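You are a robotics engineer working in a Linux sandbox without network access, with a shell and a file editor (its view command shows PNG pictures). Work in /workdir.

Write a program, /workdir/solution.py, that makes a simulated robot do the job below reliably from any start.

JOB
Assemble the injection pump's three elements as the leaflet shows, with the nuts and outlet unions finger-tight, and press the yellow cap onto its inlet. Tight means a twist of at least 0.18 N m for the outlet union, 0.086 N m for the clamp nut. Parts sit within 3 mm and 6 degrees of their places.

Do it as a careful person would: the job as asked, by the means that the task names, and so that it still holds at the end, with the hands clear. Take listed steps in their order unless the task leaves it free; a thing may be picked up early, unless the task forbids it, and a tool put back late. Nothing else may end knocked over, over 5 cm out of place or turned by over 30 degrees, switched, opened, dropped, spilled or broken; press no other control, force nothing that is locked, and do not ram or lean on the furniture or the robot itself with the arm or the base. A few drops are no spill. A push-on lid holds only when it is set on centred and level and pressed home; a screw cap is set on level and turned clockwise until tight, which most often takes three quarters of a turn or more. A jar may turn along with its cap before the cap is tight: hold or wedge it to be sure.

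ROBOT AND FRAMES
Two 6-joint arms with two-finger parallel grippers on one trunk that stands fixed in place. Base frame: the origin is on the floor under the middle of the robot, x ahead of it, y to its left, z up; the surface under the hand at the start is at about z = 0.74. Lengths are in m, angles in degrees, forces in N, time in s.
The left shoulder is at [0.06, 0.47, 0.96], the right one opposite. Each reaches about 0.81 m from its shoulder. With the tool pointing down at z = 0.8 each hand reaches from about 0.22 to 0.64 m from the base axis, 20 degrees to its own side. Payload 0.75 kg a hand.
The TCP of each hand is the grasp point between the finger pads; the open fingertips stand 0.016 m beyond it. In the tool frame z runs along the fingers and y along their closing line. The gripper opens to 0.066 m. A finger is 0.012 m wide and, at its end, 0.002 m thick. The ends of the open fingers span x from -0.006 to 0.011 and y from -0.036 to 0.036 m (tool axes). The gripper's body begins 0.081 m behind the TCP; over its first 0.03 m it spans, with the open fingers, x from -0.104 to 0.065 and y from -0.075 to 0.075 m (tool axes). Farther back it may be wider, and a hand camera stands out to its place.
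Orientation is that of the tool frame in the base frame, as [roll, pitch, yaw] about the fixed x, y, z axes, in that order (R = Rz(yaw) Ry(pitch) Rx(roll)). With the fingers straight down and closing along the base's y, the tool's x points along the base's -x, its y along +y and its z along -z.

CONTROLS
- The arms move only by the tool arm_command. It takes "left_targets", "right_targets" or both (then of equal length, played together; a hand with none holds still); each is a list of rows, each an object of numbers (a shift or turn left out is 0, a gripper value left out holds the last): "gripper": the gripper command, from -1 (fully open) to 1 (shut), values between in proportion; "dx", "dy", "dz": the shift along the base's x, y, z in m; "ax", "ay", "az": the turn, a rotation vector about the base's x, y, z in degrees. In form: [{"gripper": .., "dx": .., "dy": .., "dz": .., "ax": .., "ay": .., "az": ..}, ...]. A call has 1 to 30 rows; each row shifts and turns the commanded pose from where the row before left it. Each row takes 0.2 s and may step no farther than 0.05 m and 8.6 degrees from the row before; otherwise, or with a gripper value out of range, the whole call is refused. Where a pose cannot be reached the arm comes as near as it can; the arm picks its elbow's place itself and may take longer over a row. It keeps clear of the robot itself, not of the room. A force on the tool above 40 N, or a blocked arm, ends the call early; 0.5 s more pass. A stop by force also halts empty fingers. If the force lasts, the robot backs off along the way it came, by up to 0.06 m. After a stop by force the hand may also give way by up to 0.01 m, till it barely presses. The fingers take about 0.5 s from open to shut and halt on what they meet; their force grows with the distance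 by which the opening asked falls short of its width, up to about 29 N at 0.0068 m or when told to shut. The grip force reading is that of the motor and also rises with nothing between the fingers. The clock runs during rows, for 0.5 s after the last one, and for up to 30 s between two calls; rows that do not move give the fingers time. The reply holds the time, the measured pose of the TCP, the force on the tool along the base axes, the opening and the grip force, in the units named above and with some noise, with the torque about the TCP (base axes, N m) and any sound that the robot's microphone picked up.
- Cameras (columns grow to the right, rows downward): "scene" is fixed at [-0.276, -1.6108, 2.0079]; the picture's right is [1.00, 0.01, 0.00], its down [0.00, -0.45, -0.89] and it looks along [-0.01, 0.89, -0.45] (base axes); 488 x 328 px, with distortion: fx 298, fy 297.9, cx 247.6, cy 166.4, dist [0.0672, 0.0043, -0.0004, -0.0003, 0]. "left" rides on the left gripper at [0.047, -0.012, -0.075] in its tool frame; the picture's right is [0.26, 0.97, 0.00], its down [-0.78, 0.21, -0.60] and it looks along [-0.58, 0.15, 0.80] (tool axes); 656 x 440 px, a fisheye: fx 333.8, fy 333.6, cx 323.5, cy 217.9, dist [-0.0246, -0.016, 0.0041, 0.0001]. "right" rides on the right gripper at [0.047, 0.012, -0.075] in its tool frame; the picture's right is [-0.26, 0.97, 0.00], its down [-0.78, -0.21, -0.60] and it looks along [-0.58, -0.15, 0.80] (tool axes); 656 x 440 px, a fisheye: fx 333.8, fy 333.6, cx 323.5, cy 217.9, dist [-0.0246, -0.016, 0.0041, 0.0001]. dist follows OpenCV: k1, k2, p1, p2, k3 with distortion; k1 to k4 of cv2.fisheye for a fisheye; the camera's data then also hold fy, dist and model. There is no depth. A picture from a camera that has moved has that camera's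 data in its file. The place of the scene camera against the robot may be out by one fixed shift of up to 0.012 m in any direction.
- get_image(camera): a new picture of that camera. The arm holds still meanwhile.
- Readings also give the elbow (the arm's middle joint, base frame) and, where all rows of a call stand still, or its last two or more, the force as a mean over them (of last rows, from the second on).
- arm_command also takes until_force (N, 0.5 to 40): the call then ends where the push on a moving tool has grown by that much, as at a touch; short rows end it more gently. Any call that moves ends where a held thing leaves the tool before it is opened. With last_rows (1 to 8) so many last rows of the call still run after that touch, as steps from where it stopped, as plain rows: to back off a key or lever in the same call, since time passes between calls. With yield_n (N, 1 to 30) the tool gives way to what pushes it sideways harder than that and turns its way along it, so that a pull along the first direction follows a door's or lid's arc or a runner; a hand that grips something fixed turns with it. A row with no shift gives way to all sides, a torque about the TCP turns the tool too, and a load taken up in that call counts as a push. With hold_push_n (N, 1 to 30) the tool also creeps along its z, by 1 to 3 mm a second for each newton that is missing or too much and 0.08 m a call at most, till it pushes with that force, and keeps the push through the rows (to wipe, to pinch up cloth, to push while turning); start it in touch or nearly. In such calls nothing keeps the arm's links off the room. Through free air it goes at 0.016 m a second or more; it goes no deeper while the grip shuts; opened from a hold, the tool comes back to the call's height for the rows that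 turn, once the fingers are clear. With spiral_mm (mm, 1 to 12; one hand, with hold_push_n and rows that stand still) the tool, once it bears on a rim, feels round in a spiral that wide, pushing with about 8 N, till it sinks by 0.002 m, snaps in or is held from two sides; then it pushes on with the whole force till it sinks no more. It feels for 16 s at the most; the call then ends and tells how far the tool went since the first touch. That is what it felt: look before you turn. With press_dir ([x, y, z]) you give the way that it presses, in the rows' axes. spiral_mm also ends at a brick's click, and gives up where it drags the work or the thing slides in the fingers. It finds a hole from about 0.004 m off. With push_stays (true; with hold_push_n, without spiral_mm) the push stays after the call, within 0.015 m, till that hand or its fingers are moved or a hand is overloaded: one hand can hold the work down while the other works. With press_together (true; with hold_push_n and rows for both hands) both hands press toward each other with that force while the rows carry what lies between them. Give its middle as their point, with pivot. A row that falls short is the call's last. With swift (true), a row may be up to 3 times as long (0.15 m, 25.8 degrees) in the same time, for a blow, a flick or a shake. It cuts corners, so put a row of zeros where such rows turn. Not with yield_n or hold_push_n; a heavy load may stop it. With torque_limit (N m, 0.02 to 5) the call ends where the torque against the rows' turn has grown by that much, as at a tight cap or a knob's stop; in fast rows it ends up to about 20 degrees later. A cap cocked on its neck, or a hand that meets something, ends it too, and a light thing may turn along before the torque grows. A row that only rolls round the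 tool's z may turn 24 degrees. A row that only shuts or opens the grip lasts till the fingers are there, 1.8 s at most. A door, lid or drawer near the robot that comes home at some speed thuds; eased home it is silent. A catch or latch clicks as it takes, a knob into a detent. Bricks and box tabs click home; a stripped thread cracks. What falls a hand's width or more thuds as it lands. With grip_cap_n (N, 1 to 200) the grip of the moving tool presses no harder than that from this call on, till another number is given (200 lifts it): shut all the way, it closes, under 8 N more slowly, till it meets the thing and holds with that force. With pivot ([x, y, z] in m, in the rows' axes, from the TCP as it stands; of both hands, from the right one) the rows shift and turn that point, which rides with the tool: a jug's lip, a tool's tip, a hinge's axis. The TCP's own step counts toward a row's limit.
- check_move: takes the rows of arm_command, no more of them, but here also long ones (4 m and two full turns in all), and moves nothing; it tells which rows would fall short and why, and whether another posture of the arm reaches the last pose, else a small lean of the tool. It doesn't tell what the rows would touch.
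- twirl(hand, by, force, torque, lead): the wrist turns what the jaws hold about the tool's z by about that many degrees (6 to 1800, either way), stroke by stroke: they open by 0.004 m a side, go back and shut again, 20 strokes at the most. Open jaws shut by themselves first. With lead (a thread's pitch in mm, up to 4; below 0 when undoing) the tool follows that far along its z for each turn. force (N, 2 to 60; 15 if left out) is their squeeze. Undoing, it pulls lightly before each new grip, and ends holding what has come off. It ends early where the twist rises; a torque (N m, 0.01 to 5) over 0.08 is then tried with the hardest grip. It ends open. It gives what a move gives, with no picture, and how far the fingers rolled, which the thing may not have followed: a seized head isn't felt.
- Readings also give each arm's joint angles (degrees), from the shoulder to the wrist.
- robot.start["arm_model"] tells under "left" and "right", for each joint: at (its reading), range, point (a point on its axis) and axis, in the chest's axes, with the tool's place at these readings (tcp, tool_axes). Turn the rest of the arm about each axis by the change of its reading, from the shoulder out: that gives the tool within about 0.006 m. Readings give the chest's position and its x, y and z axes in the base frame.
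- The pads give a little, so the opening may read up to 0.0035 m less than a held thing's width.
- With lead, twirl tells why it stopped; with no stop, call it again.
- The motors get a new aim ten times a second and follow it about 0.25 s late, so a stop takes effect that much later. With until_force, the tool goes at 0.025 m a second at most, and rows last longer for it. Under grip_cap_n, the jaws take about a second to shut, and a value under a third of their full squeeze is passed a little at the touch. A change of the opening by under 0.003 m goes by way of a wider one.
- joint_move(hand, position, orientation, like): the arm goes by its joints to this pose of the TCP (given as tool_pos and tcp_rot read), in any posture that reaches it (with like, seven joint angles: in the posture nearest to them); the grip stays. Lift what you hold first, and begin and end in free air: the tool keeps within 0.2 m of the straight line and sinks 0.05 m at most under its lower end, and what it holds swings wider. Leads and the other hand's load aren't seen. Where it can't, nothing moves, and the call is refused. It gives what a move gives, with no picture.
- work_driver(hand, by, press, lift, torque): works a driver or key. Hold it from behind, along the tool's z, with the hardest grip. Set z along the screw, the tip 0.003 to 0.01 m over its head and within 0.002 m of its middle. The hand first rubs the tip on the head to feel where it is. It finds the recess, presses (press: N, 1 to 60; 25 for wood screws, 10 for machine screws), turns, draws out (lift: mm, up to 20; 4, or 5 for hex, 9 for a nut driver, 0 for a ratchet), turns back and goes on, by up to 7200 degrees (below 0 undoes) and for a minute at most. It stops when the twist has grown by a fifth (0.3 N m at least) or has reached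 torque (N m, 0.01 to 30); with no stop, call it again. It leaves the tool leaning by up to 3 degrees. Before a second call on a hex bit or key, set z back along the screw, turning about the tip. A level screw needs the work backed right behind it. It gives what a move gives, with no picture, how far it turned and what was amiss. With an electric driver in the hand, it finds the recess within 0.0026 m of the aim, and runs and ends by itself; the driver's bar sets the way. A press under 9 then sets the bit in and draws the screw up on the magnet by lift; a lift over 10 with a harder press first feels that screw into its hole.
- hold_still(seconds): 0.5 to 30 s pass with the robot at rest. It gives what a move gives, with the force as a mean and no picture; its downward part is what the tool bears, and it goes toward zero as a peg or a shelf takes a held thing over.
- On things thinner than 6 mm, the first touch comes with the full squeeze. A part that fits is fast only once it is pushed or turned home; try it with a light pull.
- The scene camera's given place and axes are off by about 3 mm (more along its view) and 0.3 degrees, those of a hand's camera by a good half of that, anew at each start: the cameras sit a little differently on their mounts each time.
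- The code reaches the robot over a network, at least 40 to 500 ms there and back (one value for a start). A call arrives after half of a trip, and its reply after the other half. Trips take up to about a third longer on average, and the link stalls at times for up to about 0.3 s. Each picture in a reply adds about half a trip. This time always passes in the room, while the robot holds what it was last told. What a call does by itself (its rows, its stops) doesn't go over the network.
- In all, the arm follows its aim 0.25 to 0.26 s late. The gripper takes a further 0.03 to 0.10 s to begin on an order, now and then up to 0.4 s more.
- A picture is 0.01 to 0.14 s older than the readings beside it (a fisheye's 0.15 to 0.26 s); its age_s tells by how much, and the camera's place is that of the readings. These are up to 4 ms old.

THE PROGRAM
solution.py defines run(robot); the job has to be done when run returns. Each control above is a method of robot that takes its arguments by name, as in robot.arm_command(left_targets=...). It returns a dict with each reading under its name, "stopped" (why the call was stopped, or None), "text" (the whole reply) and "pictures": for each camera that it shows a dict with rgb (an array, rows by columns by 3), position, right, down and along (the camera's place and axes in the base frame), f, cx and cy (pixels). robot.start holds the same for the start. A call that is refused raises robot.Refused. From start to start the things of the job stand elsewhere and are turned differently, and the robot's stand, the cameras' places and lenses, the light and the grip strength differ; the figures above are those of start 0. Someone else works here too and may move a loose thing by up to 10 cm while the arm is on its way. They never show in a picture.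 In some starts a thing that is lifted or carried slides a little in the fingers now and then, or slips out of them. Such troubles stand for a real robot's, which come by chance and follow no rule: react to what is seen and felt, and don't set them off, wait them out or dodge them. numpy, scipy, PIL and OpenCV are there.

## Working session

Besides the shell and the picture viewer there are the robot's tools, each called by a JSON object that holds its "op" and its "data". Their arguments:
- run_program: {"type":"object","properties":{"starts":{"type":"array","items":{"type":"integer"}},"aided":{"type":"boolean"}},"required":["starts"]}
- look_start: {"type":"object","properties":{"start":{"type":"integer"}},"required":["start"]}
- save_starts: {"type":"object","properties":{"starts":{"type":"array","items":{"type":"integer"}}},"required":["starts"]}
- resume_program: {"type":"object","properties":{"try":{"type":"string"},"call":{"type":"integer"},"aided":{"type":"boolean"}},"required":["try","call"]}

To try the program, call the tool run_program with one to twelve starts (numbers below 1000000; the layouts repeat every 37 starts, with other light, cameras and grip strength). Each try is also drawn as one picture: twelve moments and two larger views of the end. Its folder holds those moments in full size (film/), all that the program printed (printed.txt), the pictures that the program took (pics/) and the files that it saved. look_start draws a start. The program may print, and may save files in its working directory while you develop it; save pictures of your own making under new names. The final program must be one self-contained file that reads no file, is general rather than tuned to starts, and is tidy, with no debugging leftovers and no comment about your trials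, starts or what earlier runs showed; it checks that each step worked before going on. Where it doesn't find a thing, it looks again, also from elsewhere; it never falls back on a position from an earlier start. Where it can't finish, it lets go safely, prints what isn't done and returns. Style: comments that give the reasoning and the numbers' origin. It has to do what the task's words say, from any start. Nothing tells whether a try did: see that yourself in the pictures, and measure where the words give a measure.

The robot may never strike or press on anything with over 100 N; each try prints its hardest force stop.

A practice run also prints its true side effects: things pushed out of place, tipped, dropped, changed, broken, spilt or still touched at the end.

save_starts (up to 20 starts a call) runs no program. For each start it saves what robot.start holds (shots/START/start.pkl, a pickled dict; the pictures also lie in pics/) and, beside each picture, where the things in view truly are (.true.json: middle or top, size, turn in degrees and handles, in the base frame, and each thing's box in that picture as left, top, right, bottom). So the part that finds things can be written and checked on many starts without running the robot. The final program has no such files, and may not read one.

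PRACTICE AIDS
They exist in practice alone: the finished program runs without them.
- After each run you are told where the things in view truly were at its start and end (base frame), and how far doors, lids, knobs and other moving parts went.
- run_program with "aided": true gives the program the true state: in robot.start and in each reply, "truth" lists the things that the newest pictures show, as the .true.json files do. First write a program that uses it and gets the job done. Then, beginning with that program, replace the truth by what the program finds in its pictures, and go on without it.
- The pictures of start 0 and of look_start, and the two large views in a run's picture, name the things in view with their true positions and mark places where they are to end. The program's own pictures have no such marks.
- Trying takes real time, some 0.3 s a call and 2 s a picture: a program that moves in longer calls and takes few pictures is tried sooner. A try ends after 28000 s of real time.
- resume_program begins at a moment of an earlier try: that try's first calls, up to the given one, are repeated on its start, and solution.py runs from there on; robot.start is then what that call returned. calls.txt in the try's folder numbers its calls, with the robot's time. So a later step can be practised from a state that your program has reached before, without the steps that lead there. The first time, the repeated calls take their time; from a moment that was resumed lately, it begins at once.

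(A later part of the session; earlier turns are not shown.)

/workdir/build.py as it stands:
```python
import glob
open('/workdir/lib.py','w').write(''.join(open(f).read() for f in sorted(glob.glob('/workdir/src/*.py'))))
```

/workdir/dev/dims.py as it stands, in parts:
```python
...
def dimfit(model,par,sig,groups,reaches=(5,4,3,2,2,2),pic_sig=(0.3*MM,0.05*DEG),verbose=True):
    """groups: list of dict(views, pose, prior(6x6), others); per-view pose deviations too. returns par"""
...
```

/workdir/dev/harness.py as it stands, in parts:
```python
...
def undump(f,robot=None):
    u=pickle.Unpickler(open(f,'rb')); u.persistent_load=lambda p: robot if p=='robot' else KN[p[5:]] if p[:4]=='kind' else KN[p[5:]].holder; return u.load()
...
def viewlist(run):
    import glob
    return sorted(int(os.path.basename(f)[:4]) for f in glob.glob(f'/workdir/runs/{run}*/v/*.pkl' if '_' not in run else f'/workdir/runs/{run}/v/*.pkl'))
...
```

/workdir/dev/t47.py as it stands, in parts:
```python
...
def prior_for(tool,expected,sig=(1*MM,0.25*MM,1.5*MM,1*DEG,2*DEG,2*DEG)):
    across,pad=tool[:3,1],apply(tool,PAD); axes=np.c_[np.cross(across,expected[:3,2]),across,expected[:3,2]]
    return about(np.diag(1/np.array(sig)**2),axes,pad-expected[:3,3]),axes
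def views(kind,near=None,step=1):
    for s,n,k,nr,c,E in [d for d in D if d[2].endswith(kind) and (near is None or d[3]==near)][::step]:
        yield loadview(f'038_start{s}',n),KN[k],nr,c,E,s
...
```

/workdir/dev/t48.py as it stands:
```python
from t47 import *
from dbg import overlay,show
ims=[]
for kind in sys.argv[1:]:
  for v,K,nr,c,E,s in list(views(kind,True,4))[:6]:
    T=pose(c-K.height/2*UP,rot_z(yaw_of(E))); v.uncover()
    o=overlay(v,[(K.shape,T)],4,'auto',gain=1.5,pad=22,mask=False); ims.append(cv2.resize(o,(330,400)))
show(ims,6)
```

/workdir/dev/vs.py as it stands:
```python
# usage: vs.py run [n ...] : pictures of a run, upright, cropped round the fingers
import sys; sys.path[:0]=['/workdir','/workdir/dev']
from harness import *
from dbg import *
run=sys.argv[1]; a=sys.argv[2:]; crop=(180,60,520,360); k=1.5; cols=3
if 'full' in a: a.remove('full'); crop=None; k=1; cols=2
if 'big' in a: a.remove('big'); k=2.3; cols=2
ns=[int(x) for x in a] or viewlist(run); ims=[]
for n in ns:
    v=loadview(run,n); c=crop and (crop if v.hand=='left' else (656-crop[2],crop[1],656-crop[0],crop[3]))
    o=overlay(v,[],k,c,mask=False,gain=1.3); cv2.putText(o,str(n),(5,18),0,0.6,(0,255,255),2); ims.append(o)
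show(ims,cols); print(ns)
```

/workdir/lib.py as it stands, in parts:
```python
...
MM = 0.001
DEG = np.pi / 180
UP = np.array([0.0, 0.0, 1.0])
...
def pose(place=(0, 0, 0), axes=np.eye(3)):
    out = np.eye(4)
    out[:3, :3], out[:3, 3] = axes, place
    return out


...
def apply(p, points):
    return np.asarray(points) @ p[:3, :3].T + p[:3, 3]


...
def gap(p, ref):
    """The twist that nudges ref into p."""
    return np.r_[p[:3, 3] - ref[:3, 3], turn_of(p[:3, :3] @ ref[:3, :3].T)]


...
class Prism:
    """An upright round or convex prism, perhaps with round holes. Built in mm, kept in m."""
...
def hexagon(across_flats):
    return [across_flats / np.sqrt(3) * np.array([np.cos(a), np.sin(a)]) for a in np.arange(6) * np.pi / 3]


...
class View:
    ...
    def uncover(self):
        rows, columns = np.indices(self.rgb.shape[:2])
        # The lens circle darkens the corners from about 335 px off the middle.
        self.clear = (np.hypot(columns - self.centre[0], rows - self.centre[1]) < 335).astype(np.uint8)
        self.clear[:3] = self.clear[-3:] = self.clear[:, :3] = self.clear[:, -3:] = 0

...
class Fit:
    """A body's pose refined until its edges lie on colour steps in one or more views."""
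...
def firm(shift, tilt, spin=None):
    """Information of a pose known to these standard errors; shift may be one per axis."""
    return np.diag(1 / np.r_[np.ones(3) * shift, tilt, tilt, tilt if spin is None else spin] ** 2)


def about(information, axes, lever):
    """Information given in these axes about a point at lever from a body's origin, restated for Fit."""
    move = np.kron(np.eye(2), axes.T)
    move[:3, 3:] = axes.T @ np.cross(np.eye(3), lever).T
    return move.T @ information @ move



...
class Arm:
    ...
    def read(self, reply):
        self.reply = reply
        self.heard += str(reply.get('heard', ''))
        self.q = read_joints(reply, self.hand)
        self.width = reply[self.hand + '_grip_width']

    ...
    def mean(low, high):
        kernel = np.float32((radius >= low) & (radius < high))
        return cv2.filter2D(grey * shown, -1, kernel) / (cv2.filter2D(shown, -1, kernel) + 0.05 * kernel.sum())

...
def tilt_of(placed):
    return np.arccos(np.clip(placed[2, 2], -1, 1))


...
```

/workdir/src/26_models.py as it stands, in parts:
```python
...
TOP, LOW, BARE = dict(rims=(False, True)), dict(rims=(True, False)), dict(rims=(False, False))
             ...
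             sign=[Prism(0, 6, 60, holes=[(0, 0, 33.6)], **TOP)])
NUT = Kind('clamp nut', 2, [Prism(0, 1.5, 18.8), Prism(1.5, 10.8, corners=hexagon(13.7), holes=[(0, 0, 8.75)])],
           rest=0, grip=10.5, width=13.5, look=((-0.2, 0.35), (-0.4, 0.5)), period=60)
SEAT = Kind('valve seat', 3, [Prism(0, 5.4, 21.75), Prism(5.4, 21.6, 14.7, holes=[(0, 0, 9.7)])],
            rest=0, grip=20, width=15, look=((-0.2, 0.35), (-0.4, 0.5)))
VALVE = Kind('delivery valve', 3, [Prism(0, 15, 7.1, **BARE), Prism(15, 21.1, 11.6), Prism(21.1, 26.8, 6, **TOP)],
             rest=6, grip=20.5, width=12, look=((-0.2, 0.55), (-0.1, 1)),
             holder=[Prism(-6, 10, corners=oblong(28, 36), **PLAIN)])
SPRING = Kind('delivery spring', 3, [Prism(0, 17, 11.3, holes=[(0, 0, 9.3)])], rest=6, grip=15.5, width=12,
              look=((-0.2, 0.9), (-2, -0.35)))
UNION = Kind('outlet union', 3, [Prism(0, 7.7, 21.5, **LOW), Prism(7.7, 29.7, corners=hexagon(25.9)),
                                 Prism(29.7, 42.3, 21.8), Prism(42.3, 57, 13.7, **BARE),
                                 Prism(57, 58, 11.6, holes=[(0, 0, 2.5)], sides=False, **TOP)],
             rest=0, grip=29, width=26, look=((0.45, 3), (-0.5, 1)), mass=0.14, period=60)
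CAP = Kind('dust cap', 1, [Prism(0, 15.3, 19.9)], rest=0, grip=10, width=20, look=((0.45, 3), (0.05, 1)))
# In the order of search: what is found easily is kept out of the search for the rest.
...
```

View /workdir/pics/m1.png

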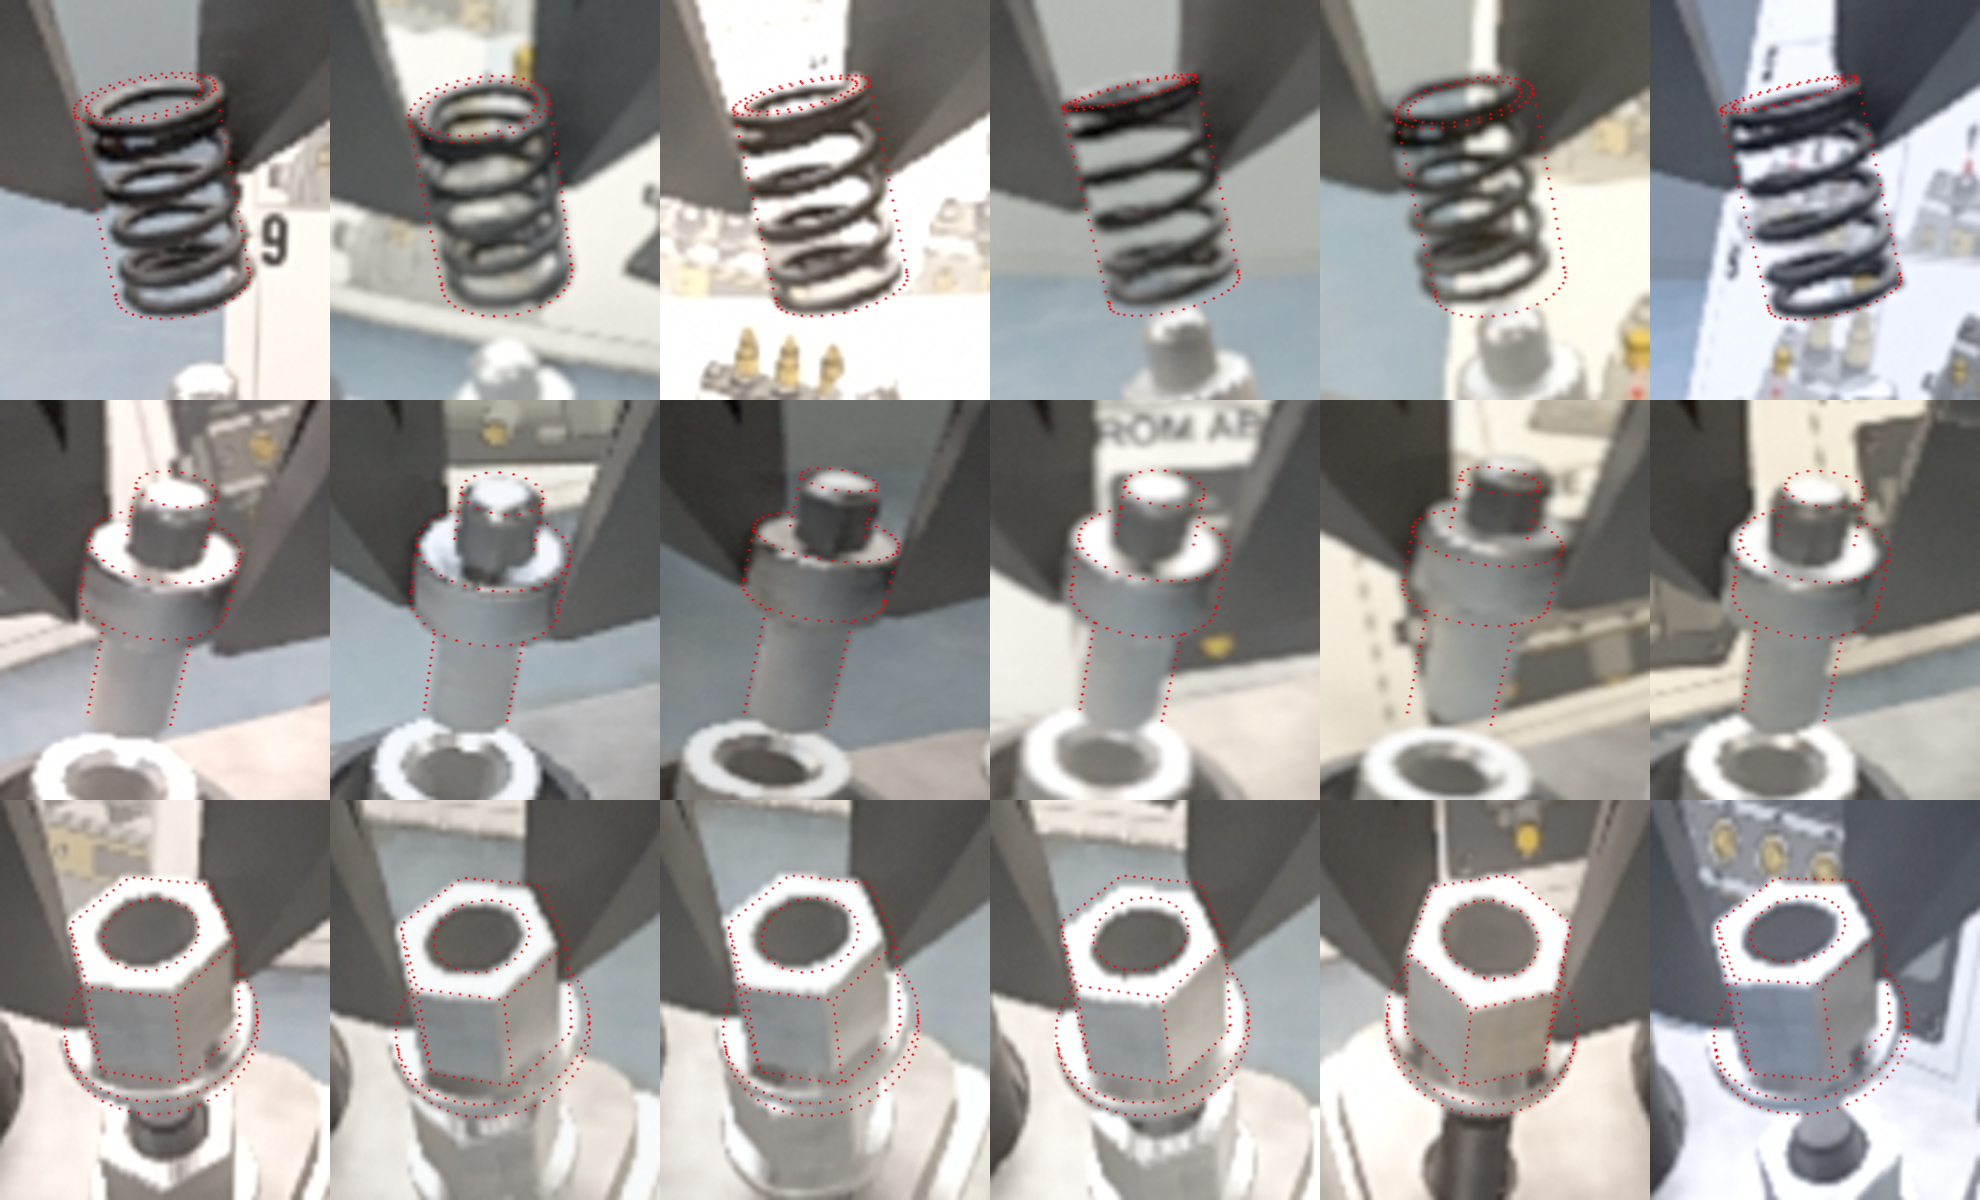

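```bash
cd /workdir/dev; cat > t49.py <<'EOF'
from t47 import *
from dims import dimfit
def groups(kind,H,near=True,step=1):
    G=[]
    for v,K,nr,c,E,s in views(kind,near,step):
        pr,ax=prior_for(v.tool,E); v.uncover(); f=Fit([v],K.shape,E,pr,reaches=(6,4,3,2,2)); del v.picture,v.rgb
        T=pose(c-f.pose[:3,2]*H/2*MM,f.pose[:3,:3])
        G.append(dict(views=[v],pose=T,prior=about(firm(0.4*MM,1*DEG,2*DEG),np.eye(3),H/2*MM*UP)))
    return G
W=sys.argv[1:]
ps=(0.02*MM,0.005*DEG)
if 'nut' in W: dimfit(lambda a,b,d,h,w,e:[Prism(a,b,d),Prism(b,h,corners=hexagon(w),holes=[(0,0,e)])],dict(a=0,b=1.5,d=18.8,h=10.8,w=13.7,e=8.75),{'*':1},groups('nut',11),pic_sig=ps)
if 'valve' in W: dimfit(lambda a,s,b,c,d,h,e:[Prism(a,b,s,**LOW),Prism(b,c,d),Prism(c,h,e,**TOP)],dict(a=0,s=7.1,b=15,c=21.1,d=11.6,h=26.8,e=6),{'*':1},groups('valve',27),pic_sig=ps)
if 'spring' in W:
    dimfit(lambda a,h,d,e:[Prism(a,h,d,holes=[(0,0,e)])],dict(a=0.5,h=17.5,d=11.3,e=9.3),{'*':1},groups('spring',18),pic_sig=ps)
    dimfit(lambda a,h,d,e,s:[Prism(a,a+1.2,d,holes=[(0,0,e)],**LOW),Prism(h-1.2,h,d,holes=[(0,0,e)]),Prism(a+1.2,h-1.2,s,**BARE,holes=[(0,0,e)])],dict(a=0.5,h=17.5,d=11.3,e=9.,s=10.8),{'*':1},groups('spring',18),pic_sig=ps)
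if 'seat' in W: dimfit(lambda a,b,d,h,w,e:[Prism(a,b,d),Prism(b,h,w,holes=[(0,0,e)])],dict(a=0,b=5.4,d=21.75,h=21.6,w=14.7,e=9.7),{'*':1},groups('seat',22),pic_sig=ps)
if 'cap' in W: dimfit(lambda a,h,d:[Prism(a,h,d)],dict(a=0,h=15.3,d=19.9),{'*':1},groups('cap',16,None),pic_sig=ps)
if 'union' in W: dimfit(lambda a,b,d,c,w,e,f,g,i,j:[Prism(a,b,d,**LOW),Prism(b,c,corners=hexagon(w)),Prism(c,e,f),Prism(e,g,i,**BARE),Prism(g,g+1,j,holes=[(0,0,2.5)],sides=False,**TOP)],dict(a=0,b=7.7,d=21.5,c=29.7,w=25.9,e=42.3,f=21.8,g=57,i=13.7,j=11.6),{'*':1},groups('union',58,True,2),pic_sig=ps)
EOF
python3 t49.py nut valve spring seat cap union; python3 t48.py union barrel seat
```

```text
a=-0.21(0.13) b=1.91(0.12) d=18.30(0.04) h=10.57(0.11) w=13.48(0.03) e=8.81(0.05) | match 0.730 bleed -0.03 views 21
a=1.30(0.11) s=6.92(0.04) b=14.06(0.10) c=21.02(0.09) d=11.01(0.04) h=26.18(0.09) e=6.17(0.04) | match 0.585 bleed 0.05 views 30
a=0.82(0.09) h=17.27(0.09) d=10.49(0.03) e=10.33(0.05) | match 0.644 bleed -0.11 views 23
a=0.69(0.09) h=17.18(0.09) d=10.46(0.05) e=10.14(0.06) s=10.64(0.04) | match 0.604 bleed -0.02 views 23
a=0.40(0.09) b=5.82(0.08) d=21.68(0.03) h=21.90(0.08) w=14.66(0.02) e=9.73(0.04) | match 0.720 bleed 0.03 views 35
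a=0.76(0.32) h=15.67(0.27) d=19.89(0.09) | match 0.617 bleed 0.00 views 4
a=0.52(0.09) b=8.44(0.09) d=21.88(0.05) c=29.85(0.07) w=25.97(0.02) e=42.10(0.07) f=21.81(0.03) g=57.08(0.07) i=13.32(0.03) j=11.77(0.08) | match 0.587 bleed -0.01 views 36
```

View /workdir/pics/m1.png

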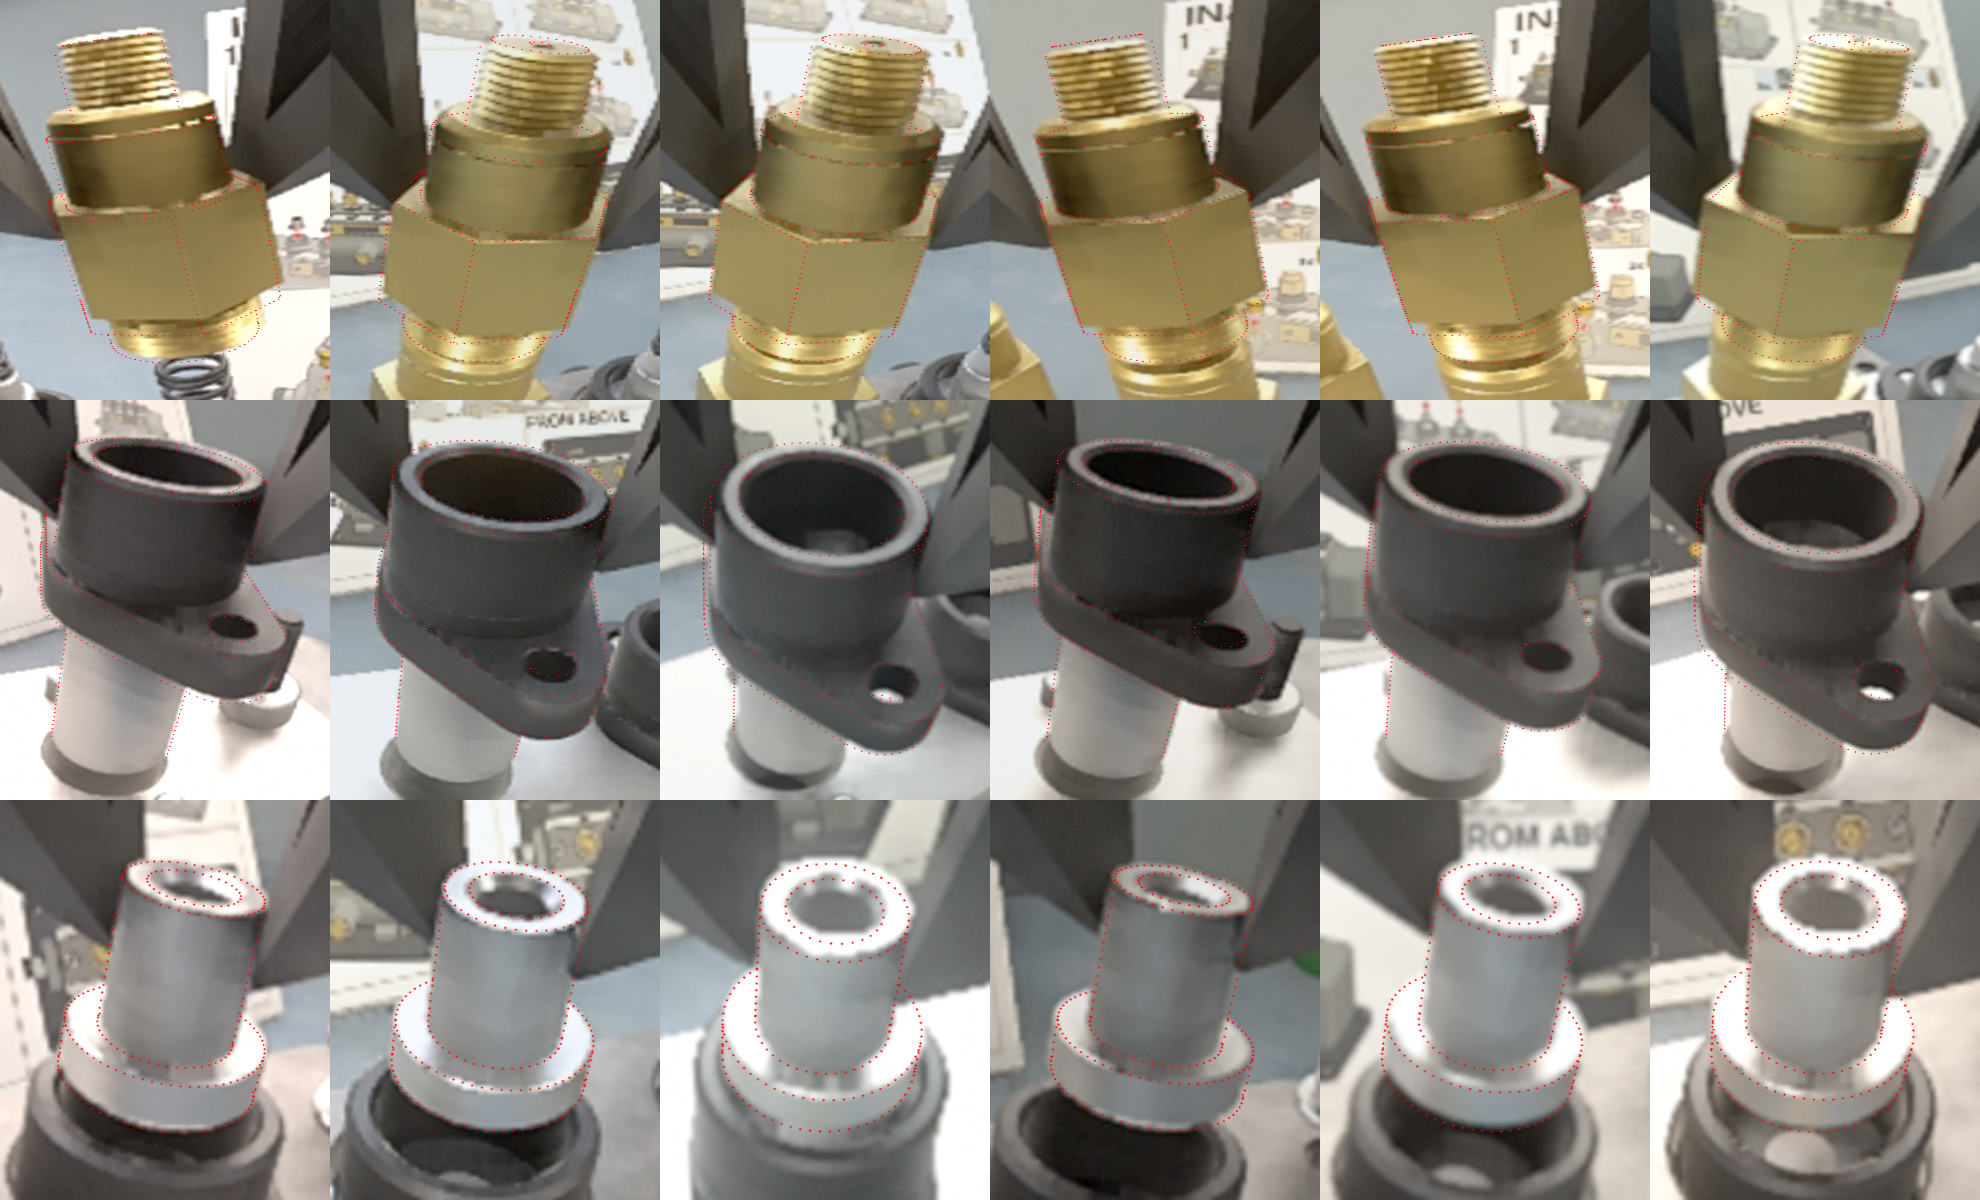

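```bash
cd /workdir; python3 - <<'EOF'
import re
p='src/26_models.py'; s=open(p).read()
s=s.replace("[Prism(0, 1.5, 18.8), Prism(1.5, 10.8, corners=hexagon(13.7), holes=[(0, 0, 8.75)])]","[Prism(0, 1.9, 18.3), Prism(1.9, 10.6, corners=hexagon(13.5), holes=[(0, 0, 8.8)])]")
s=s.replace("[Prism(0, 5.4, 21.75), Prism(5.4, 21.6, 14.7, holes=[(0, 0, 9.7)])]","[Prism(0.3, 5.7, 21.7), Prism(5.7, 21.8, 14.7, holes=[(0, 0, 9.7)])]")
s=s.replace("[Prism(0, 15, 7.1, **BARE), Prism(15, 21.1, 11.6), Prism(21.1, 26.8, 6, **TOP)]","[Prism(1.2, 14.2, 6.9, **LOW), Prism(14.2, 21, 11.1), Prism(21, 26.3, 6.1, **TOP)]")
s=s.replace("[Prism(0, 17, 11.3, holes=[(0, 0, 9.3)])]","[Prism(0.7, 17.3, 10.7, holes=[(0, 0, 10)])]")
s=s.replace("Prism(0, 7.7, 21.5, **LOW), Prism(7.7, 29.7, corners=hexagon(25.9))","Prism(0.4, 8.3, 21.8, **LOW), Prism(8.3, 29.8, corners=hexagon(26))").replace("Prism(29.7, 42.3, 21.8), Prism(42.3, 57, 13.7, **BARE)","Prism(29.8, 42.1, 21.8), Prism(42.1, 57, 13.4, **BARE)")
s=s.replace("[Prism(0, 15.3, 19.9)]","[Prism(0.4, 15.6, 19.9)]")
open(p,'w').write(s)
EOF
python3 build.py; cd dev; cat > t50.py <<'EOF'
from t47 import *
H={'barrel':60,'nut':11,'seat':22,'valve':27,'spring':18,'union':58,'cap':16}
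def search(v,K,E,pen):
    pr,ax=prior_for(v.tool,E)
    f=Fit([v],K.shape,E,pr,reaches=(6,4,3,2,2))
    fs=[(f.match,f)]
    for x in (-2.5,0,2.5):
        for z in (-7.5,-5,-2.5,0,2.5):
            if x or z:
                g=Fit([v],K.shape,pose(ax@[x*MM,0,z*MM])@E,pr,reaches=(5,3,2,2)); fs.append((g.match,g))
    out=[]
    for p in pen:
        def merit(e):
            d=gap(e[1].pose,E)[:3]@ax/MM
            return e[0]-p*np.hypot(d[0],d[2]*(0.5 if d[2]<0 else 1))
        out.append(max(fs,key=merit)[1])
    return [f]+out,ax
for kind in sys.argv[1:]:
    R=collections.defaultdict(list); rs=np.random.RandomState(0)
    for v,K,nr,c,E,s in views(kind,True,2 if kind=='union' else 1):
        for mask in (1,0):
          if not mask: v.uncover()
          for slide in (0,4):
            pr,ax=prior_for(v.tool,E)
            E2=pose(c-H[kind]/2*MM*UP+ax@(np.array([rs.randn(),0.3*rs.randn(),rs.randn()+slide])*MM),E[:3,:3])
            fs,ax=search(v,K,E2,(0.01,0.02,0.04))
            for i,f in enumerate(fs): R[mask,slide,i].append([*((c-apply(f.pose,H[kind]/2*MM*UP))@ax/MM),tilt_of(f.pose)/DEG,f.match])
    for k in sorted(R): a=np.array(R[k]); print(kind,k,len(a),np.mean(a,0),np.std(a,0),'worst',np.abs(a[:,[0,2]]).max(0),'minmatch %.2f'%a[:,4].min())
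EOF
(python3 t50.py nut valve > /tmp/a.txt &  python3 t50.py spring seat > /tmp/b.txt; wait); cat /tmp/a.txt /tmp/b.txt
```

```text
nut (0, 0, 0) 21 [ 0.1  -0.26  0.2   0.97  0.65] [0.66 0.32 1.13 0.46 0.14] worst [1.54 2.72] minmatch 0.40
nut (0, 0, 1) 21 [ 0.04 -0.24 -0.04  0.87  0.74] [0.71 0.32 0.97 0.34 0.03] worst [1.54 2.72] minmatch 0.66
nut (0, 0, 2) 21 [ 0.07 -0.25 -0.07  0.87  0.74] [0.67 0.32 0.96 0.34 0.03] worst [1.54 2.72] minmatch 0.66
nut (0, 0, 3) 21 [-0.09 -0.26  0.09  0.88  0.73] [0.63 0.31 0.81 0.38 0.03] worst [1.54 2.72] minmatch 0.64
nut (0, 4, 0) 21 [ 0.06 -0.23 -3.25  1.65  0.38] [0.9  0.31 1.01 0.64 0.07] worst [1.55 4.98] minmatch 0.26
nut (0, 4, 1) 21 [ 0.16 -0.22 -0.16  0.88  0.74] [0.77 0.34 1.02 0.37 0.03] worst [1.58 2.77] minmatch 0.66
nut (0, 4, 2) 21 [ 0.17 -0.22 -0.16  0.89  0.74] [0.76 0.33 1.   0.37 0.03] worst [1.58 2.77] minmatch 0.66
nut (0, 4, 3) 21 [ 0.3  -0.25 -0.27  0.94  0.74] [0.66 0.34 0.89 0.37 0.03] worst [1.58 2.77] minmatch 0.66
nut (1, 0, 0) 21 [-0.48 -0.25 -0.18  1.1   0.59] [0.78 0.28 1.05 0.46 0.19] worst [2.35 2.18] minmatch 0.30
nut (1, 0, 1) 21 [ 0.15 -0.24 -0.14  0.89  0.75] [0.73 0.32 0.96 0.36 0.03] worst [1.9  3.05] minmatch 0.70
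nut (1, 0, 2) 21 [ 0.09 -0.24 -0.09  0.89  0.75] [0.72 0.32 0.99 0.35 0.03] worst [1.9  3.05] minmatch 0.70
nut (1, 0, 3) 21 [ 0.01 -0.23 -0.01  0.89  0.75] [0.71 0.32 0.97 0.36 0.02] worst [1.9  3.05] minmatch 0.70
nut (1, 4, 0) 21 [ 0.05 -0.15 -3.46  0.93  0.33] [0.86 0.33 1.51 0.53 0.13] worst [1.91 6.38] minmatch 0.18
nut (1, 4, 1) 21 [ 0.37 -0.27 -0.34  0.88  0.75] [0.66 0.35 0.95 0.41 0.02] worst [1.87 3.02] minmatch 0.71
nut (1, 4, 2) 21 [ 0.37 -0.27 -0.34  0.88  0.75] [0.66 0.35 0.95 0.41 0.02] worst [1.87 3.02] minmatch 0.71
nut (1, 4, 3) 21 [ 0.46 -0.28 -0.42  0.93  0.75] [0.49 0.36 0.8  0.37 0.02] worst [1.52 2.45] minmatch 0.70
valve (0, 0, 0) 30 [-0.05  0.04  0.34  0.78  0.54] [0.82 0.32 0.92 0.35 0.11] worst [2.6  2.73] minmatch 0.31
valve (0, 0, 1) 30 [-0.35  0.01  0.17  0.86  0.59] [0.79 0.34 0.62 0.45 0.06] worst [2.6  1.71] minmatch 0.41
valve (0, 0, 2) 30 [-0.35  0.01  0.17  0.86  0.59] [0.79 0.34 0.62 0.45 0.06] worst [2.6  1.71] minmatch 0.41
valve (0, 0, 3) 30 [-0.34  0.01  0.18  0.85  0.59] [0.76 0.32 0.56 0.41 0.06] worst [2.6  1.14] minmatch 0.41
valve (0, 4, 0) 30 [ 0.16  0.12 -3.93  0.8   0.3 ] [0.92 0.3  1.37 0.47 0.09] worst [1.95 5.88] minmatch 0.15
valve (0, 4, 1) 30 [-0.21  0.05  0.1   0.79  0.59] [0.83 0.3  0.6  0.47 0.06] worst [3.12 1.31] minmatch 0.41
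valve (0, 4, 2) 30 [ 0.01  0.07 -0.05  0.82  0.59] [0.69 0.31 0.74 0.45 0.06] worst [1.73 1.74] minmatch 0.38
valve (0, 4, 3) 30 [ 0.09  0.09 -0.12  0.84  0.59] [0.75 0.3  0.76 0.48 0.06] worst [1.73 1.74] minmatch 0.38
valve (1, 0, 0) 30 [-0.22  0.03  0.2   0.86  0.51] [0.98 0.37 0.88 0.49 0.12] worst [1.81 2.29] minmatch 0.24
valve (1, 0, 1) 30 [-0.15  0.07  0.09  0.76  0.59] [0.86 0.34 0.85 0.45 0.07] worst [1.82 1.89] minmatch 0.46
valve (1, 0, 2) 30 [-0.16  0.07  0.08  0.84  0.59] [0.9  0.34 0.88 0.54 0.07] worst [1.82 1.89] minmatch 0.46
valve (1, 0, 3) 30 [-0.4   0.04  0.23  0.85  0.59] [0.87 0.35 0.9  0.57 0.07] worst [1.82 1.89] minmatch 0.46
valve (1, 4, 0) 30 [-0.11  0.03 -3.61  0.9   0.31] [1.1  0.24 1.51 0.69 0.1 ] worst [2.54 6.53] minmatch 0.13
valve (1, 4, 1) 30 [-0.31  0.05  0.18  0.91  0.58] [1.21 0.29 0.87 0.41 0.07] worst [3.21 2.11] minmatch 0.39
valve (1, 4, 2) 30 [-0.16  0.06  0.06  0.92  0.58] [1.06 0.29 0.72 0.42 0.08] worst [2.94 1.99] minmatch 0.39
valve (1, 4, 3) 30 [ 0.12  0.08 -0.18  0.99  0.57] [0.97 0.31 0.83 0.5  0.08] worst [2.94 2.22] minmatch 0.30
spring (0, 0, 0) 23 [ 0.15 -0.11  0.42  1.32  0.52] [0.99 0.34 1.04 1.28 0.1 ] worst [1.98 2.84] minmatch 0.34
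spring (0, 0, 1) 23 [ 0.21 -0.02 -0.12  1.59  0.65] [1.54 0.39 0.82 0.92 0.08] worst [3.6  2.23] minmatch 0.36
spring (0, 0, 2) 23 [-0.03 -0.    0.03  1.56  0.65] [1.41 0.38 0.71 0.94 0.08] worst [3.6  1.75] minmatch 0.36
spring (0, 0, 3) 23 [-0.1   0.    0.04  1.44  0.64] [1.27 0.37 0.67 0.91 0.08] worst [3.6  1.26] minmatch 0.34
spring (0, 4, 0) 23 [-0.23 -0.08 -3.8   0.72  0.36] [0.94 0.24 0.91 0.49 0.08] worst [2.86 5.85] minmatch 0.26
spring (0, 4, 1) 23 [-0.38  0.05  0.14  1.79  0.66] [1.74 0.27 0.98 1.25 0.07] worst [3.91 2.72] minmatch 0.39
spring (0, 4, 2) 23 [-0.13  0.03 -0.    1.74  0.66] [1.65 0.26 0.95 1.25 0.07] worst [3.91 2.72] minmatch 0.39
spring (0, 4, 3) 23 [-0.2   0.01 -0.22  1.74  0.66] [1.6  0.26 1.36 1.25 0.09] worst [3.91 4.82] minmatch 0.29
spring (1, 0, 0) 23 [-0.54 -0.02 -0.21  1.77  0.62] [1.14 0.32 0.89 1.59 0.13] worst [2.83 2.5 ] minmatch 0.28
spring (1, 0, 1) 23 [-0.72  0.02  0.2   1.68  0.72] [1.55 0.3  0.79 1.09 0.09] worst [4.15 1.78] minmatch 0.38
spring (1, 0, 2) 23 [-0.81  0.02  0.25  1.72  0.72] [1.52 0.29 0.9  1.09 0.09] worst [4.15 2.49] minmatch 0.38
spring (1, 0, 3) 23 [-0.9   0.02  0.36  1.92  0.72] [1.42 0.3  0.84 1.3  0.09] worst [4.15 2.49] minmatch 0.36
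spring (1, 4, 0) 23 [-0.23 -0.09 -3.53  0.86  0.39] [0.94 0.3  1.32 0.56 0.11] worst [2.25 6.86] minmatch 0.23
spring (1, 4, 1) 23 [-0.25  0.01  0.18  1.49  0.74] [1.43 0.3  0.93 0.83 0.08] worst [2.79 2.65] minmatch 0.52
spring (1, 4, 2) 23 [-0.19  0.    0.16  1.49  0.74] [1.46 0.3  0.93 0.84 0.08] worst [2.79 2.65] minmatch 0.52
spring (1, 4, 3) 23 [-0.16  0.01  0.16  1.39  0.73] [1.39 0.31 0.89 0.86 0.08] worst [2.79 2.65] minmatch 0.52
seat (0, 0, 0) 35 [ 0.09 -0.1   0.1   0.73  0.67] [0.53 0.28 0.73 0.6  0.15] worst [1.78 2.07] minmatch 0.26
seat (0, 0, 1) 35 [-0.16 -0.12 -0.11  0.58  0.74] [0.49 0.31 0.6  0.33 0.05] worst [1.33 2.62] minmatch 0.61
seat (0, 0, 2) 35 [-0.16 -0.13 -0.1   0.62  0.74] [0.46 0.31 0.6  0.34 0.05] worst [1.33 2.51] minmatch 0.61
seat (0, 0, 3) 35 [-0.14 -0.12 -0.11  0.65  0.74] [0.49 0.32 0.59 0.35 0.05] worst [1.33 2.51] minmatch 0.61
seat (0, 4, 0) 35 [-0.02 -0.07 -3.75  1.02  0.41] [0.89 0.29 1.58 0.6  0.17] worst [2.83 5.49] minmatch 0.23
seat (0, 4, 1) 35 [ 0.01 -0.09 -0.2   0.53  0.74] [0.52 0.32 0.63 0.3  0.06] worst [1.36 2.75] minmatch 0.57
seat (0, 4, 2) 35 [ 0.05 -0.08 -0.24  0.51  0.74] [0.53 0.32 0.61 0.3  0.06] worst [1.36 2.75] minmatch 0.57
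seat (0, 4, 3) 35 [ 0.11 -0.08 -0.3   0.51  0.74] [0.52 0.31 0.61 0.33 0.06] worst [1.36 2.75] minmatch 0.57
seat (1, 0, 0) 35 [-0.07 -0.09 -0.19  0.79  0.69] [0.61 0.29 0.46 0.7  0.16] worst [1.69 1.03] minmatch 0.23
seat (1, 0, 1) 35 [-0.06 -0.09 -0.18  0.57  0.75] [0.45 0.3  0.55 0.34 0.06] worst [1.44 2.57] minmatch 0.60
seat (1, 0, 2) 35 [-0.13 -0.1  -0.13  0.63  0.75] [0.45 0.3  0.59 0.35 0.06] worst [1.44 2.57] minmatch 0.60
seat (1, 0, 3) 35 [-0.18 -0.11 -0.08  0.67  0.75] [0.4  0.3  0.62 0.4  0.06] worst [1.01 2.57] minmatch 0.60
seat (1, 4, 0) 35 [-0.31 -0.08 -3.53  1.41  0.41] [0.91 0.25 1.48 0.8  0.16] worst [2.51 5.99] minmatch 0.15
seat (1, 4, 1) 35 [ 0.01 -0.08 -0.22  0.6   0.75] [0.56 0.29 0.6  0.33 0.06] worst [1.52 2.74] minmatch 0.60
seat (1, 4, 2) 35 [ 0.01 -0.08 -0.22  0.59  0.75] [0.51 0.29 0.61 0.34 0.06] worst [1.29 2.74] minmatch 0.60
seat (1, 4, 3) 35 [ 0.04 -0.08 -0.26  0.62  0.75] [0.53 0.29 0.62 0.36 0.06] worst [1.52 2.74] minmatch 0.60
```

```bash
cd /workdir; for s in 1 2 3 4 5 6 7 8 9 10 11 12; do echo "== $s"; sed -n '/----- dust cap/,$p' runs/038_start$s/notes.txt | grep -v hone | cut -c1-150 | head -42; done | head -120
```

```text
== 1
== 2
2119 ----- dust cap
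2119 plan 12.06
2119 fetch left dust cap 12.06 15.00 -38.98
2122 inspect [-0.1 0.3 -0.3 0.0 0.0 0.0] 0.89 81 T[1.2 -1.9 0.4] y-96 t0 z-123
2125 closed 19.20 [-1.2 -0.1 0.6 -0.1 0.4 0.2]
2128 in hand [0.2 0.3 0.2 0.7 -0.4 0.2] 0.82 73 T[1.3 -1.7 0.6] y-96 t1 z-82
2132 in hand [-0.2 0.1 0.2 0.5 0.3 -0.1] 0.80 73 T[-0.8 0.4 -0.3] y-134 t1 z9
2132 pump [1.0 -0.9 -0.1 0.0 0.0 0.0] 0.56 235
2137   at 3.00 [-1.0 0.9 1.4 0.1 0.3]
2138   at 3.00 [-1.0 1.0 1.7 0.1 0.4]
2140 pressed 3 
2142 !! arm_command snap None []
2142 pressed 6 snap
2145 heard snap
2147 pump [-0.1 -0.1 0.3 0.0 0.0 0.0] 0.56 270
2147 locate [0.0 0.0 -0.2 0.2 0.6 0.0] 0.83 82 T[0.0 0.1 -0.7] y-134 t0 z-16
2147 == ck p18 call 2147 t 4394.60 wall 8624
== 3
1726 ----- dust cap
1726 plan 11.77
1727 fetch left dust cap 11.77 15.00 -39.73
1730 inspect [-1.3 1.4 0.2 0.0 0.0 0.0] 0.42 83 T[-0.9 0.5 4.5] y-149 t29 z-124
1733 closed 18.90 [0.0 1.0 1.4 0.3 0.0 -0.4]
1736 in hand [-0.1 0.2 -0.5 -1.0 -0.6 0.0] 0.16 77 T[0.3 0.5 6.2] y-152 t29 z-82
1736   slid [4.4 -5.7 3.4 -17.1 -11.9 -1.3] 0.43 73
1736 TROUBLE lib.Trouble: a pose is out of reach ['mount', 'attempt', 'insert', 'travel', 'path_for']
1736 == ck trouble1736 call 1736 t 2998.80 wall 5052
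1741 in hand [0.0 0.6 1.0 -0.9 -0.8 1.2] 0.55 76 T[-1.9 2.2 2.8] y-152 t8 z-90
1743 down [1.9 -1.3 3.8 0.0 0.0 -53.5]
1823 plan 11.77
1824 fetch left dust cap 11.77 15.00 -39.73
1827 inspect [-3.3 -1.3 -0.1 0.0 0.0 0.0] 0.39 82 T[-1.2 2.7 3.8] y-148 t25 z-125
1827 TROUBLE lib.Trouble: the dust cap is no longer where it was ['mount', 'attempt', 'bring', 'fetch', 'inspect']
1827 == ck trouble1827 call 1827 t 3139.70 wall 5231
1842 found dust cap [376.3 17.9 740.2]
1906 plan 11.99
1907 fetch left dust cap 11.99 15.00 -39.73
1910 inspect [1.9 0.3 0.1 0.0 0.0 0.0] 0.35 81 T[-0.7 1.9 3.4] y-148 t25 z-125
1910 TROUBLE lib.Trouble: the dust cap is no longer where it was ['mount', 'attempt', 'bring', 'fetch', 'inspect']
1910 == ck trouble1910 call 1910 t 3266.80 wall 5387
1925 found dust cap [377.4 18.0 740.2]
1989 plan 12.07
1990 fetch left dust cap 12.07 15.00 -39.73
1993 inspect [-0.2 0.3 -0.1 0.0 0.0 0.0] 0.33 81 T[0.2 1.8 3.6] y-148 t25 z-125
1993 TROUBLE lib.Trouble: the dust cap is no longer where it was ['mount', 'attempt', 'bring', 'fetch', 'inspect']
1993 == ck trouble1993 call 1993 t 3392.30 wall 5528
2008 found dust cap [484.3 229.8 739.7]
2072 plan -0.13
2072 fetch right outlet union 12.57 15.00 56.85
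2075 inspect [-0.2 1.5 0.2 0.0 0.0 2.9] 0.21 238 T[-3.7 2.2 0.1] y-61 t0 z-123
2075 TROUBLE lib.Trouble: the outlet union is no longer where it was ['mount', 'attempt', 'bring', 'fetch', 'inspect']
2075 == ck trouble2075 call 2075 t 3516.50 wall 5683
2075 FAILED Traceback (most recent call last):
  File "/workdir/dev/harness.py", line 109, in full
    try: B.mount(place)
         ~~~~~~~^^^^^^^
  File "/workdir/lib.py", line 1681, in mount
    raise Trouble('the %s could not be fitted' % place.name)
lib.Trouble: the dust cap could not be fitted

== 4
== 5
== 6
== 7
1525 ----- dust cap
1525 plan 11.56
1526 fetch left dust cap 11.56 15.00 -39.50
1529 inspect [0.1 -0.1 0.0 0.0 0.0 0.0] 0.82 82 T[-0.9 0.2 -0.6] y-113 t0 z-123
1534 closed 18.80 [-0.8 -1.3 0.5 -0.6 0.0 0.0]
1537 in hand [0.6 0.1 0.8 0.5 -0.6 0.1] 0.84 73 T[-0.6 0.2 -1.1] y-113 t1 z-84
1541 in hand [-0.2 0.2 0.1 0.5 0.6 0.0] 0.68 74 T[-0.1 0.0 0.2] y-144 t1 z5
1541 pump [-0.4 0.3 1.2 0.0 0.0 0.0] 0.54 319
1546   at 3.00 [0.2 -0.1 4.0 0.2 0.0]
1547   at 3.00 [0.1 -0.2 2.3 0.1 -0.1]
1549 !! arm_command snap None []
1549 pressed 3 snap
1552 heard snap
1554 pump [0.4 0.0 0.5 0.0 0.0 0.0] 0.48 376
1554 locate [0.1 0.3 -0.2 0.6 -0.5 0.0] 0.80 83 T[-0.5 -0.2 -0.8] y-144 t0 z-16
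1554 == ck p18 call 1554 t 2808.70 wall 5412
== 8
2418 ----- dust cap
2418 plan 13.00
2418 fetch left dust cap 13.00 15.00 -39.57
2421 inspect [1.1 0.2 -0.5 0.0 0.0 0.0] 0.86 81 T[-1.0 -0.7 -0.4] y-93 t0 z-123
2425 closed 18.80 [0.1 0.3 0.6 -0.1 -0.2 0.0]
2428 in hand [0.3 0.3 0.9 0.7 -0.4 0.0] 0.73 72 T[-0.8 -0.5 -0.4] y-94 t0 z-83
2432 in hand [-0.1 0.1 0.2 0.2 0.3 0.0] 0.75 72 T[-0.1 -0.2 0.6] y-117 t1 z6
2432 pump [-0.4 -0.2 0.0 0.0 0.0 0.0] 0.50 232
2434   at 3.00 [0.5 1.0 0.8 0.2 0.1]
2435   at 3.00 [0.4 1.0 1.9 0.2 0.1]
2437 pressed 3 
2439 !! arm_command snap None []
2439 pressed 6 snap
2442 heard snap
2444 pump [-0.7 -0.1 0.5 0.0 0.0 0.0] 0.50 272
2444 locate [0.2 0.2 -0.3 0.1 0.1 0.0] 0.82 82 T[0.6 -0.1 -0.8] y-117 t0 z-16
2444 == ck p18 call 2444 t 4349.90 wall 7371
== 9
1938 ----- dust cap
1938 plan 10.51
1938 fetch left dust cap 10.51 15.00 -39.53
1941 inspect [-0.7 0.2 -0.9 0.0 0.0 0.0] 0.84 82 T[2.2 -1.4 1.1] y-99 t0 z-123
1945 closed 19.00 [-0.4 0.1 0.6 -0.1 -0.3 0.0]
1948 in hand [0.1 0.2 -1.3 0.4 -0.1 0.0] 0.84 75 T[1.0 -1.5 2.2] y-99 t0 z-84
1952 in hand [-0.2 0.2 0.2 0.8 0.5 0.0] 0.74 75 T[0.0 0.6 0.8] y-134 t1 z8
1952 pump [0.6 -0.9 -0.9 -0.1 0.0 0.1] 0.58 203
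1957   at 3.00 [-0.3 -0.7 4.2 0.1 0.0]
1958   at 3.00 [-0.1 -0.4 3.4 0.1 -0.1]
1960 !! arm_command snap None []
1960 pressed 3 snap
1963 heard snap
1965 pump [0.0 0.0 -1.5 0.0 0.0 0.0] 0.53 260
1965 locate [-0.1 -0.1 -0.1 -0.4 0.1 0.0] 0.82 80 T[0.0 0.0 1.0] y-134 t0 z-16
1965 == ck p18 call 1965 t 3603.50 wall 6449
== 10
1891 ----- dust cap
1891 plan 11.20
```

```bash
cd /workdir; sed -n '/----- dust cap/,$p' runs/038_start10/notes.txt | grep -v hone | cut -c1-150 | head -42; python3 dev/vs.py 038_start3 1730 1736 1741 1827 1910 1993; python3 - <<'EOF'
import sys; sys.path[:0]=['/workdir','/workdir/dev']
from harness import *
for s in range(1,13):
    last=None
    for n in viewlist(f'038_start{s}'):
        d=undump(f'runs/038_start{s}/v/%04d.pkl'%n)
        for t in d['truth'] or []:
            if 'cap' in t['name']:
                cur=(tuple(t['centre']),t.get('tilt'))
                if last is None or np.abs(np.array(cur[0])-last[0]).max()>0.0015: print(s,n,cur,t['size'],t['yaw']); last=cur
        if n>1700: break
EOF
```

```text
1891 ----- dust cap
1891 plan 11.20
1892 fetch left dust cap 11.20 15.00 -39.07
1895 inspect [0.4 0.4 -0.5 0.0 0.0 0.0] 0.89 82 T[0.5 0.2 -0.3] y-84 t0 z-123
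1899 closed 18.80 [-1.0 0.3 0.5 0.4 0.0 0.2]
1902 in hand [1.2 0.6 0.6 0.6 -0.1 0.1] 0.69 74 T[0.9 0.2 -0.8] y-84 t0 z-83
1906 in hand [0.0 0.1 -0.1 0.5 0.0 0.0] 0.76 74 T[-0.6 0.1 0.1] y-141 t1 z6
1906 pump [0.7 -1.0 0.9 0.0 -0.1 0.0] 0.69 149
1911   at 3.00 [1.2 -0.1 5.4 -0.2 -0.2]
1912   at 3.00 [0.2 0.6 3.5 -0.1 -0.1]
1914 pressed 3 
1916 pressed 6 
1918 pressed 10 
1921 heard 
1923 pump [0.4 -0.4 0.2 0.0 0.0 0.0] 0.69 166
1923 locate [0.0 0.1 -1.1 0.9 3.2 -0.1] 0.83 82 T[-0.8 0.4 0.3] y-141 t0 z-16
1926 pump [-0.1 0.1 0.2 0.0 0.0 0.0] 0.62 520
1926 locate [-0.3 0.4 0.4 -0.7 -0.3 0.0] 0.81 72 T[0.4 -0.7 -1.2] y-141 t0 z-16
1926 TROUBLE lib.Trouble: the dust cap is not in its place ['mount', 'attempt', 'confirm']
1926 == ck trouble1926 call 1926 t 3005.70 wall 4842
1928 plan 13.00
1928 fetch left dust cap 13.00 15.00 -39.07
1931 inspect [-0.5 -0.1 -0.2 0.0 0.0 0.0] 0.70 82 T[0.8 -0.3 -0.8] y-141 t0 z-16
1935 closed 18.70 [-0.2 -0.1 1.2 0.0 -0.1 0.0]
1938 in hand [0.7 -0.2 -0.2 0.5 -0.4 0.0] 0.70 75 T[0.1 0.5 -0.8] y-140 t1 z21
1942 in hand [0.2 -0.1 -0.2 0.3 -0.1 0.0] 0.70 74 T[-0.4 0.5 -0.9] y-140 t1 z7
1942 pump [0.1 -0.3 0.9 0.0 0.0 0.0] 0.70 151
1944   at 3.00 [0.4 0.2 2.4 0.0 0.1]
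1945   at 3.00 [-0.6 0.7 2.2 0.1 0.3]
1947 pressed 3 
1949 pressed 6 
1951 !! arm_command snap None []
1951 pressed 10 snap
1954 heard snap
1956 pump [-0.5 0.1 0.0 0.0 0.0 0.0] 0.67 177
1956 locate [-0.1 -0.2 -0.5 0.1 3.3 0.2] 0.80 81 T[0.2 0.1 0.0] y-140 t0 z-16
1956 == ck p18 call 1956 t 3050.20 wall 4899
[1730, 1736, 1741, 1827, 1910, 1993]
1 9 ((0.544, 0.455, 0.748), 0) [0.02, 0.02, 0.016] -95.0
2 9 ((0.651, 0.455, 0.748), 0) [0.02, 0.02, 0.016] -96.0
3 9 ((0.598, 0.463, 0.748), 0) [0.02, 0.02, 0.016] -100.0
3 904 ((0.597, 0.464, 0.787), 0) [0.02, 0.02, 0.016] -100.0
3 907 ((0.383, 0.021, 0.779), 1) [0.02, 0.02, 0.016] -154.0
3 923 ((0.386, 0.017, 0.752), 29) [0.02, 0.02, 0.016] -149.0
4 9 ((0.641, 0.438, 0.748), 0) [0.02, 0.02, 0.016] -100.0
5 24 ((0.47, 0.423, 0.748), 0) [0.02, 0.02, 0.016] -114.0
6 9 ((0.659, 0.422, 0.748), 0) [0.02, 0.02, 0.016] -57.0
7 12 ((0.481, 0.406, 0.748), 0) [0.02, 0.02, 0.016] -113.0
7 1537 ((0.481, 0.404, 0.787), 1) [0.02, 0.02, 0.016] -113.0
7 1541 ((0.506, 0.103, 0.876), 1) [0.02, 0.02, 0.016] -144.0
7 1554 ((0.507, 0.102, 0.855), 0) [0.02, 0.02, 0.016] -144.0
8 77 ((0.592, 0.32, 0.748), 0) [0.02, 0.02, 0.016] -93.0
9 36 ((0.504, 0.433, 0.748), 0) [0.02, 0.02, 0.016] -99.0
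10 9 ((0.462, 0.328, 0.748), 0) [0.02, 0.02, 0.016] -84.0
11 9 ((0.602, 0.439, 0.748), 0) [0.02, 0.02, 0.016] -54.0
12 9 ((0.672, 0.433, 0.748), 0) [0.02, 0.02, 0.016] -52.0
```

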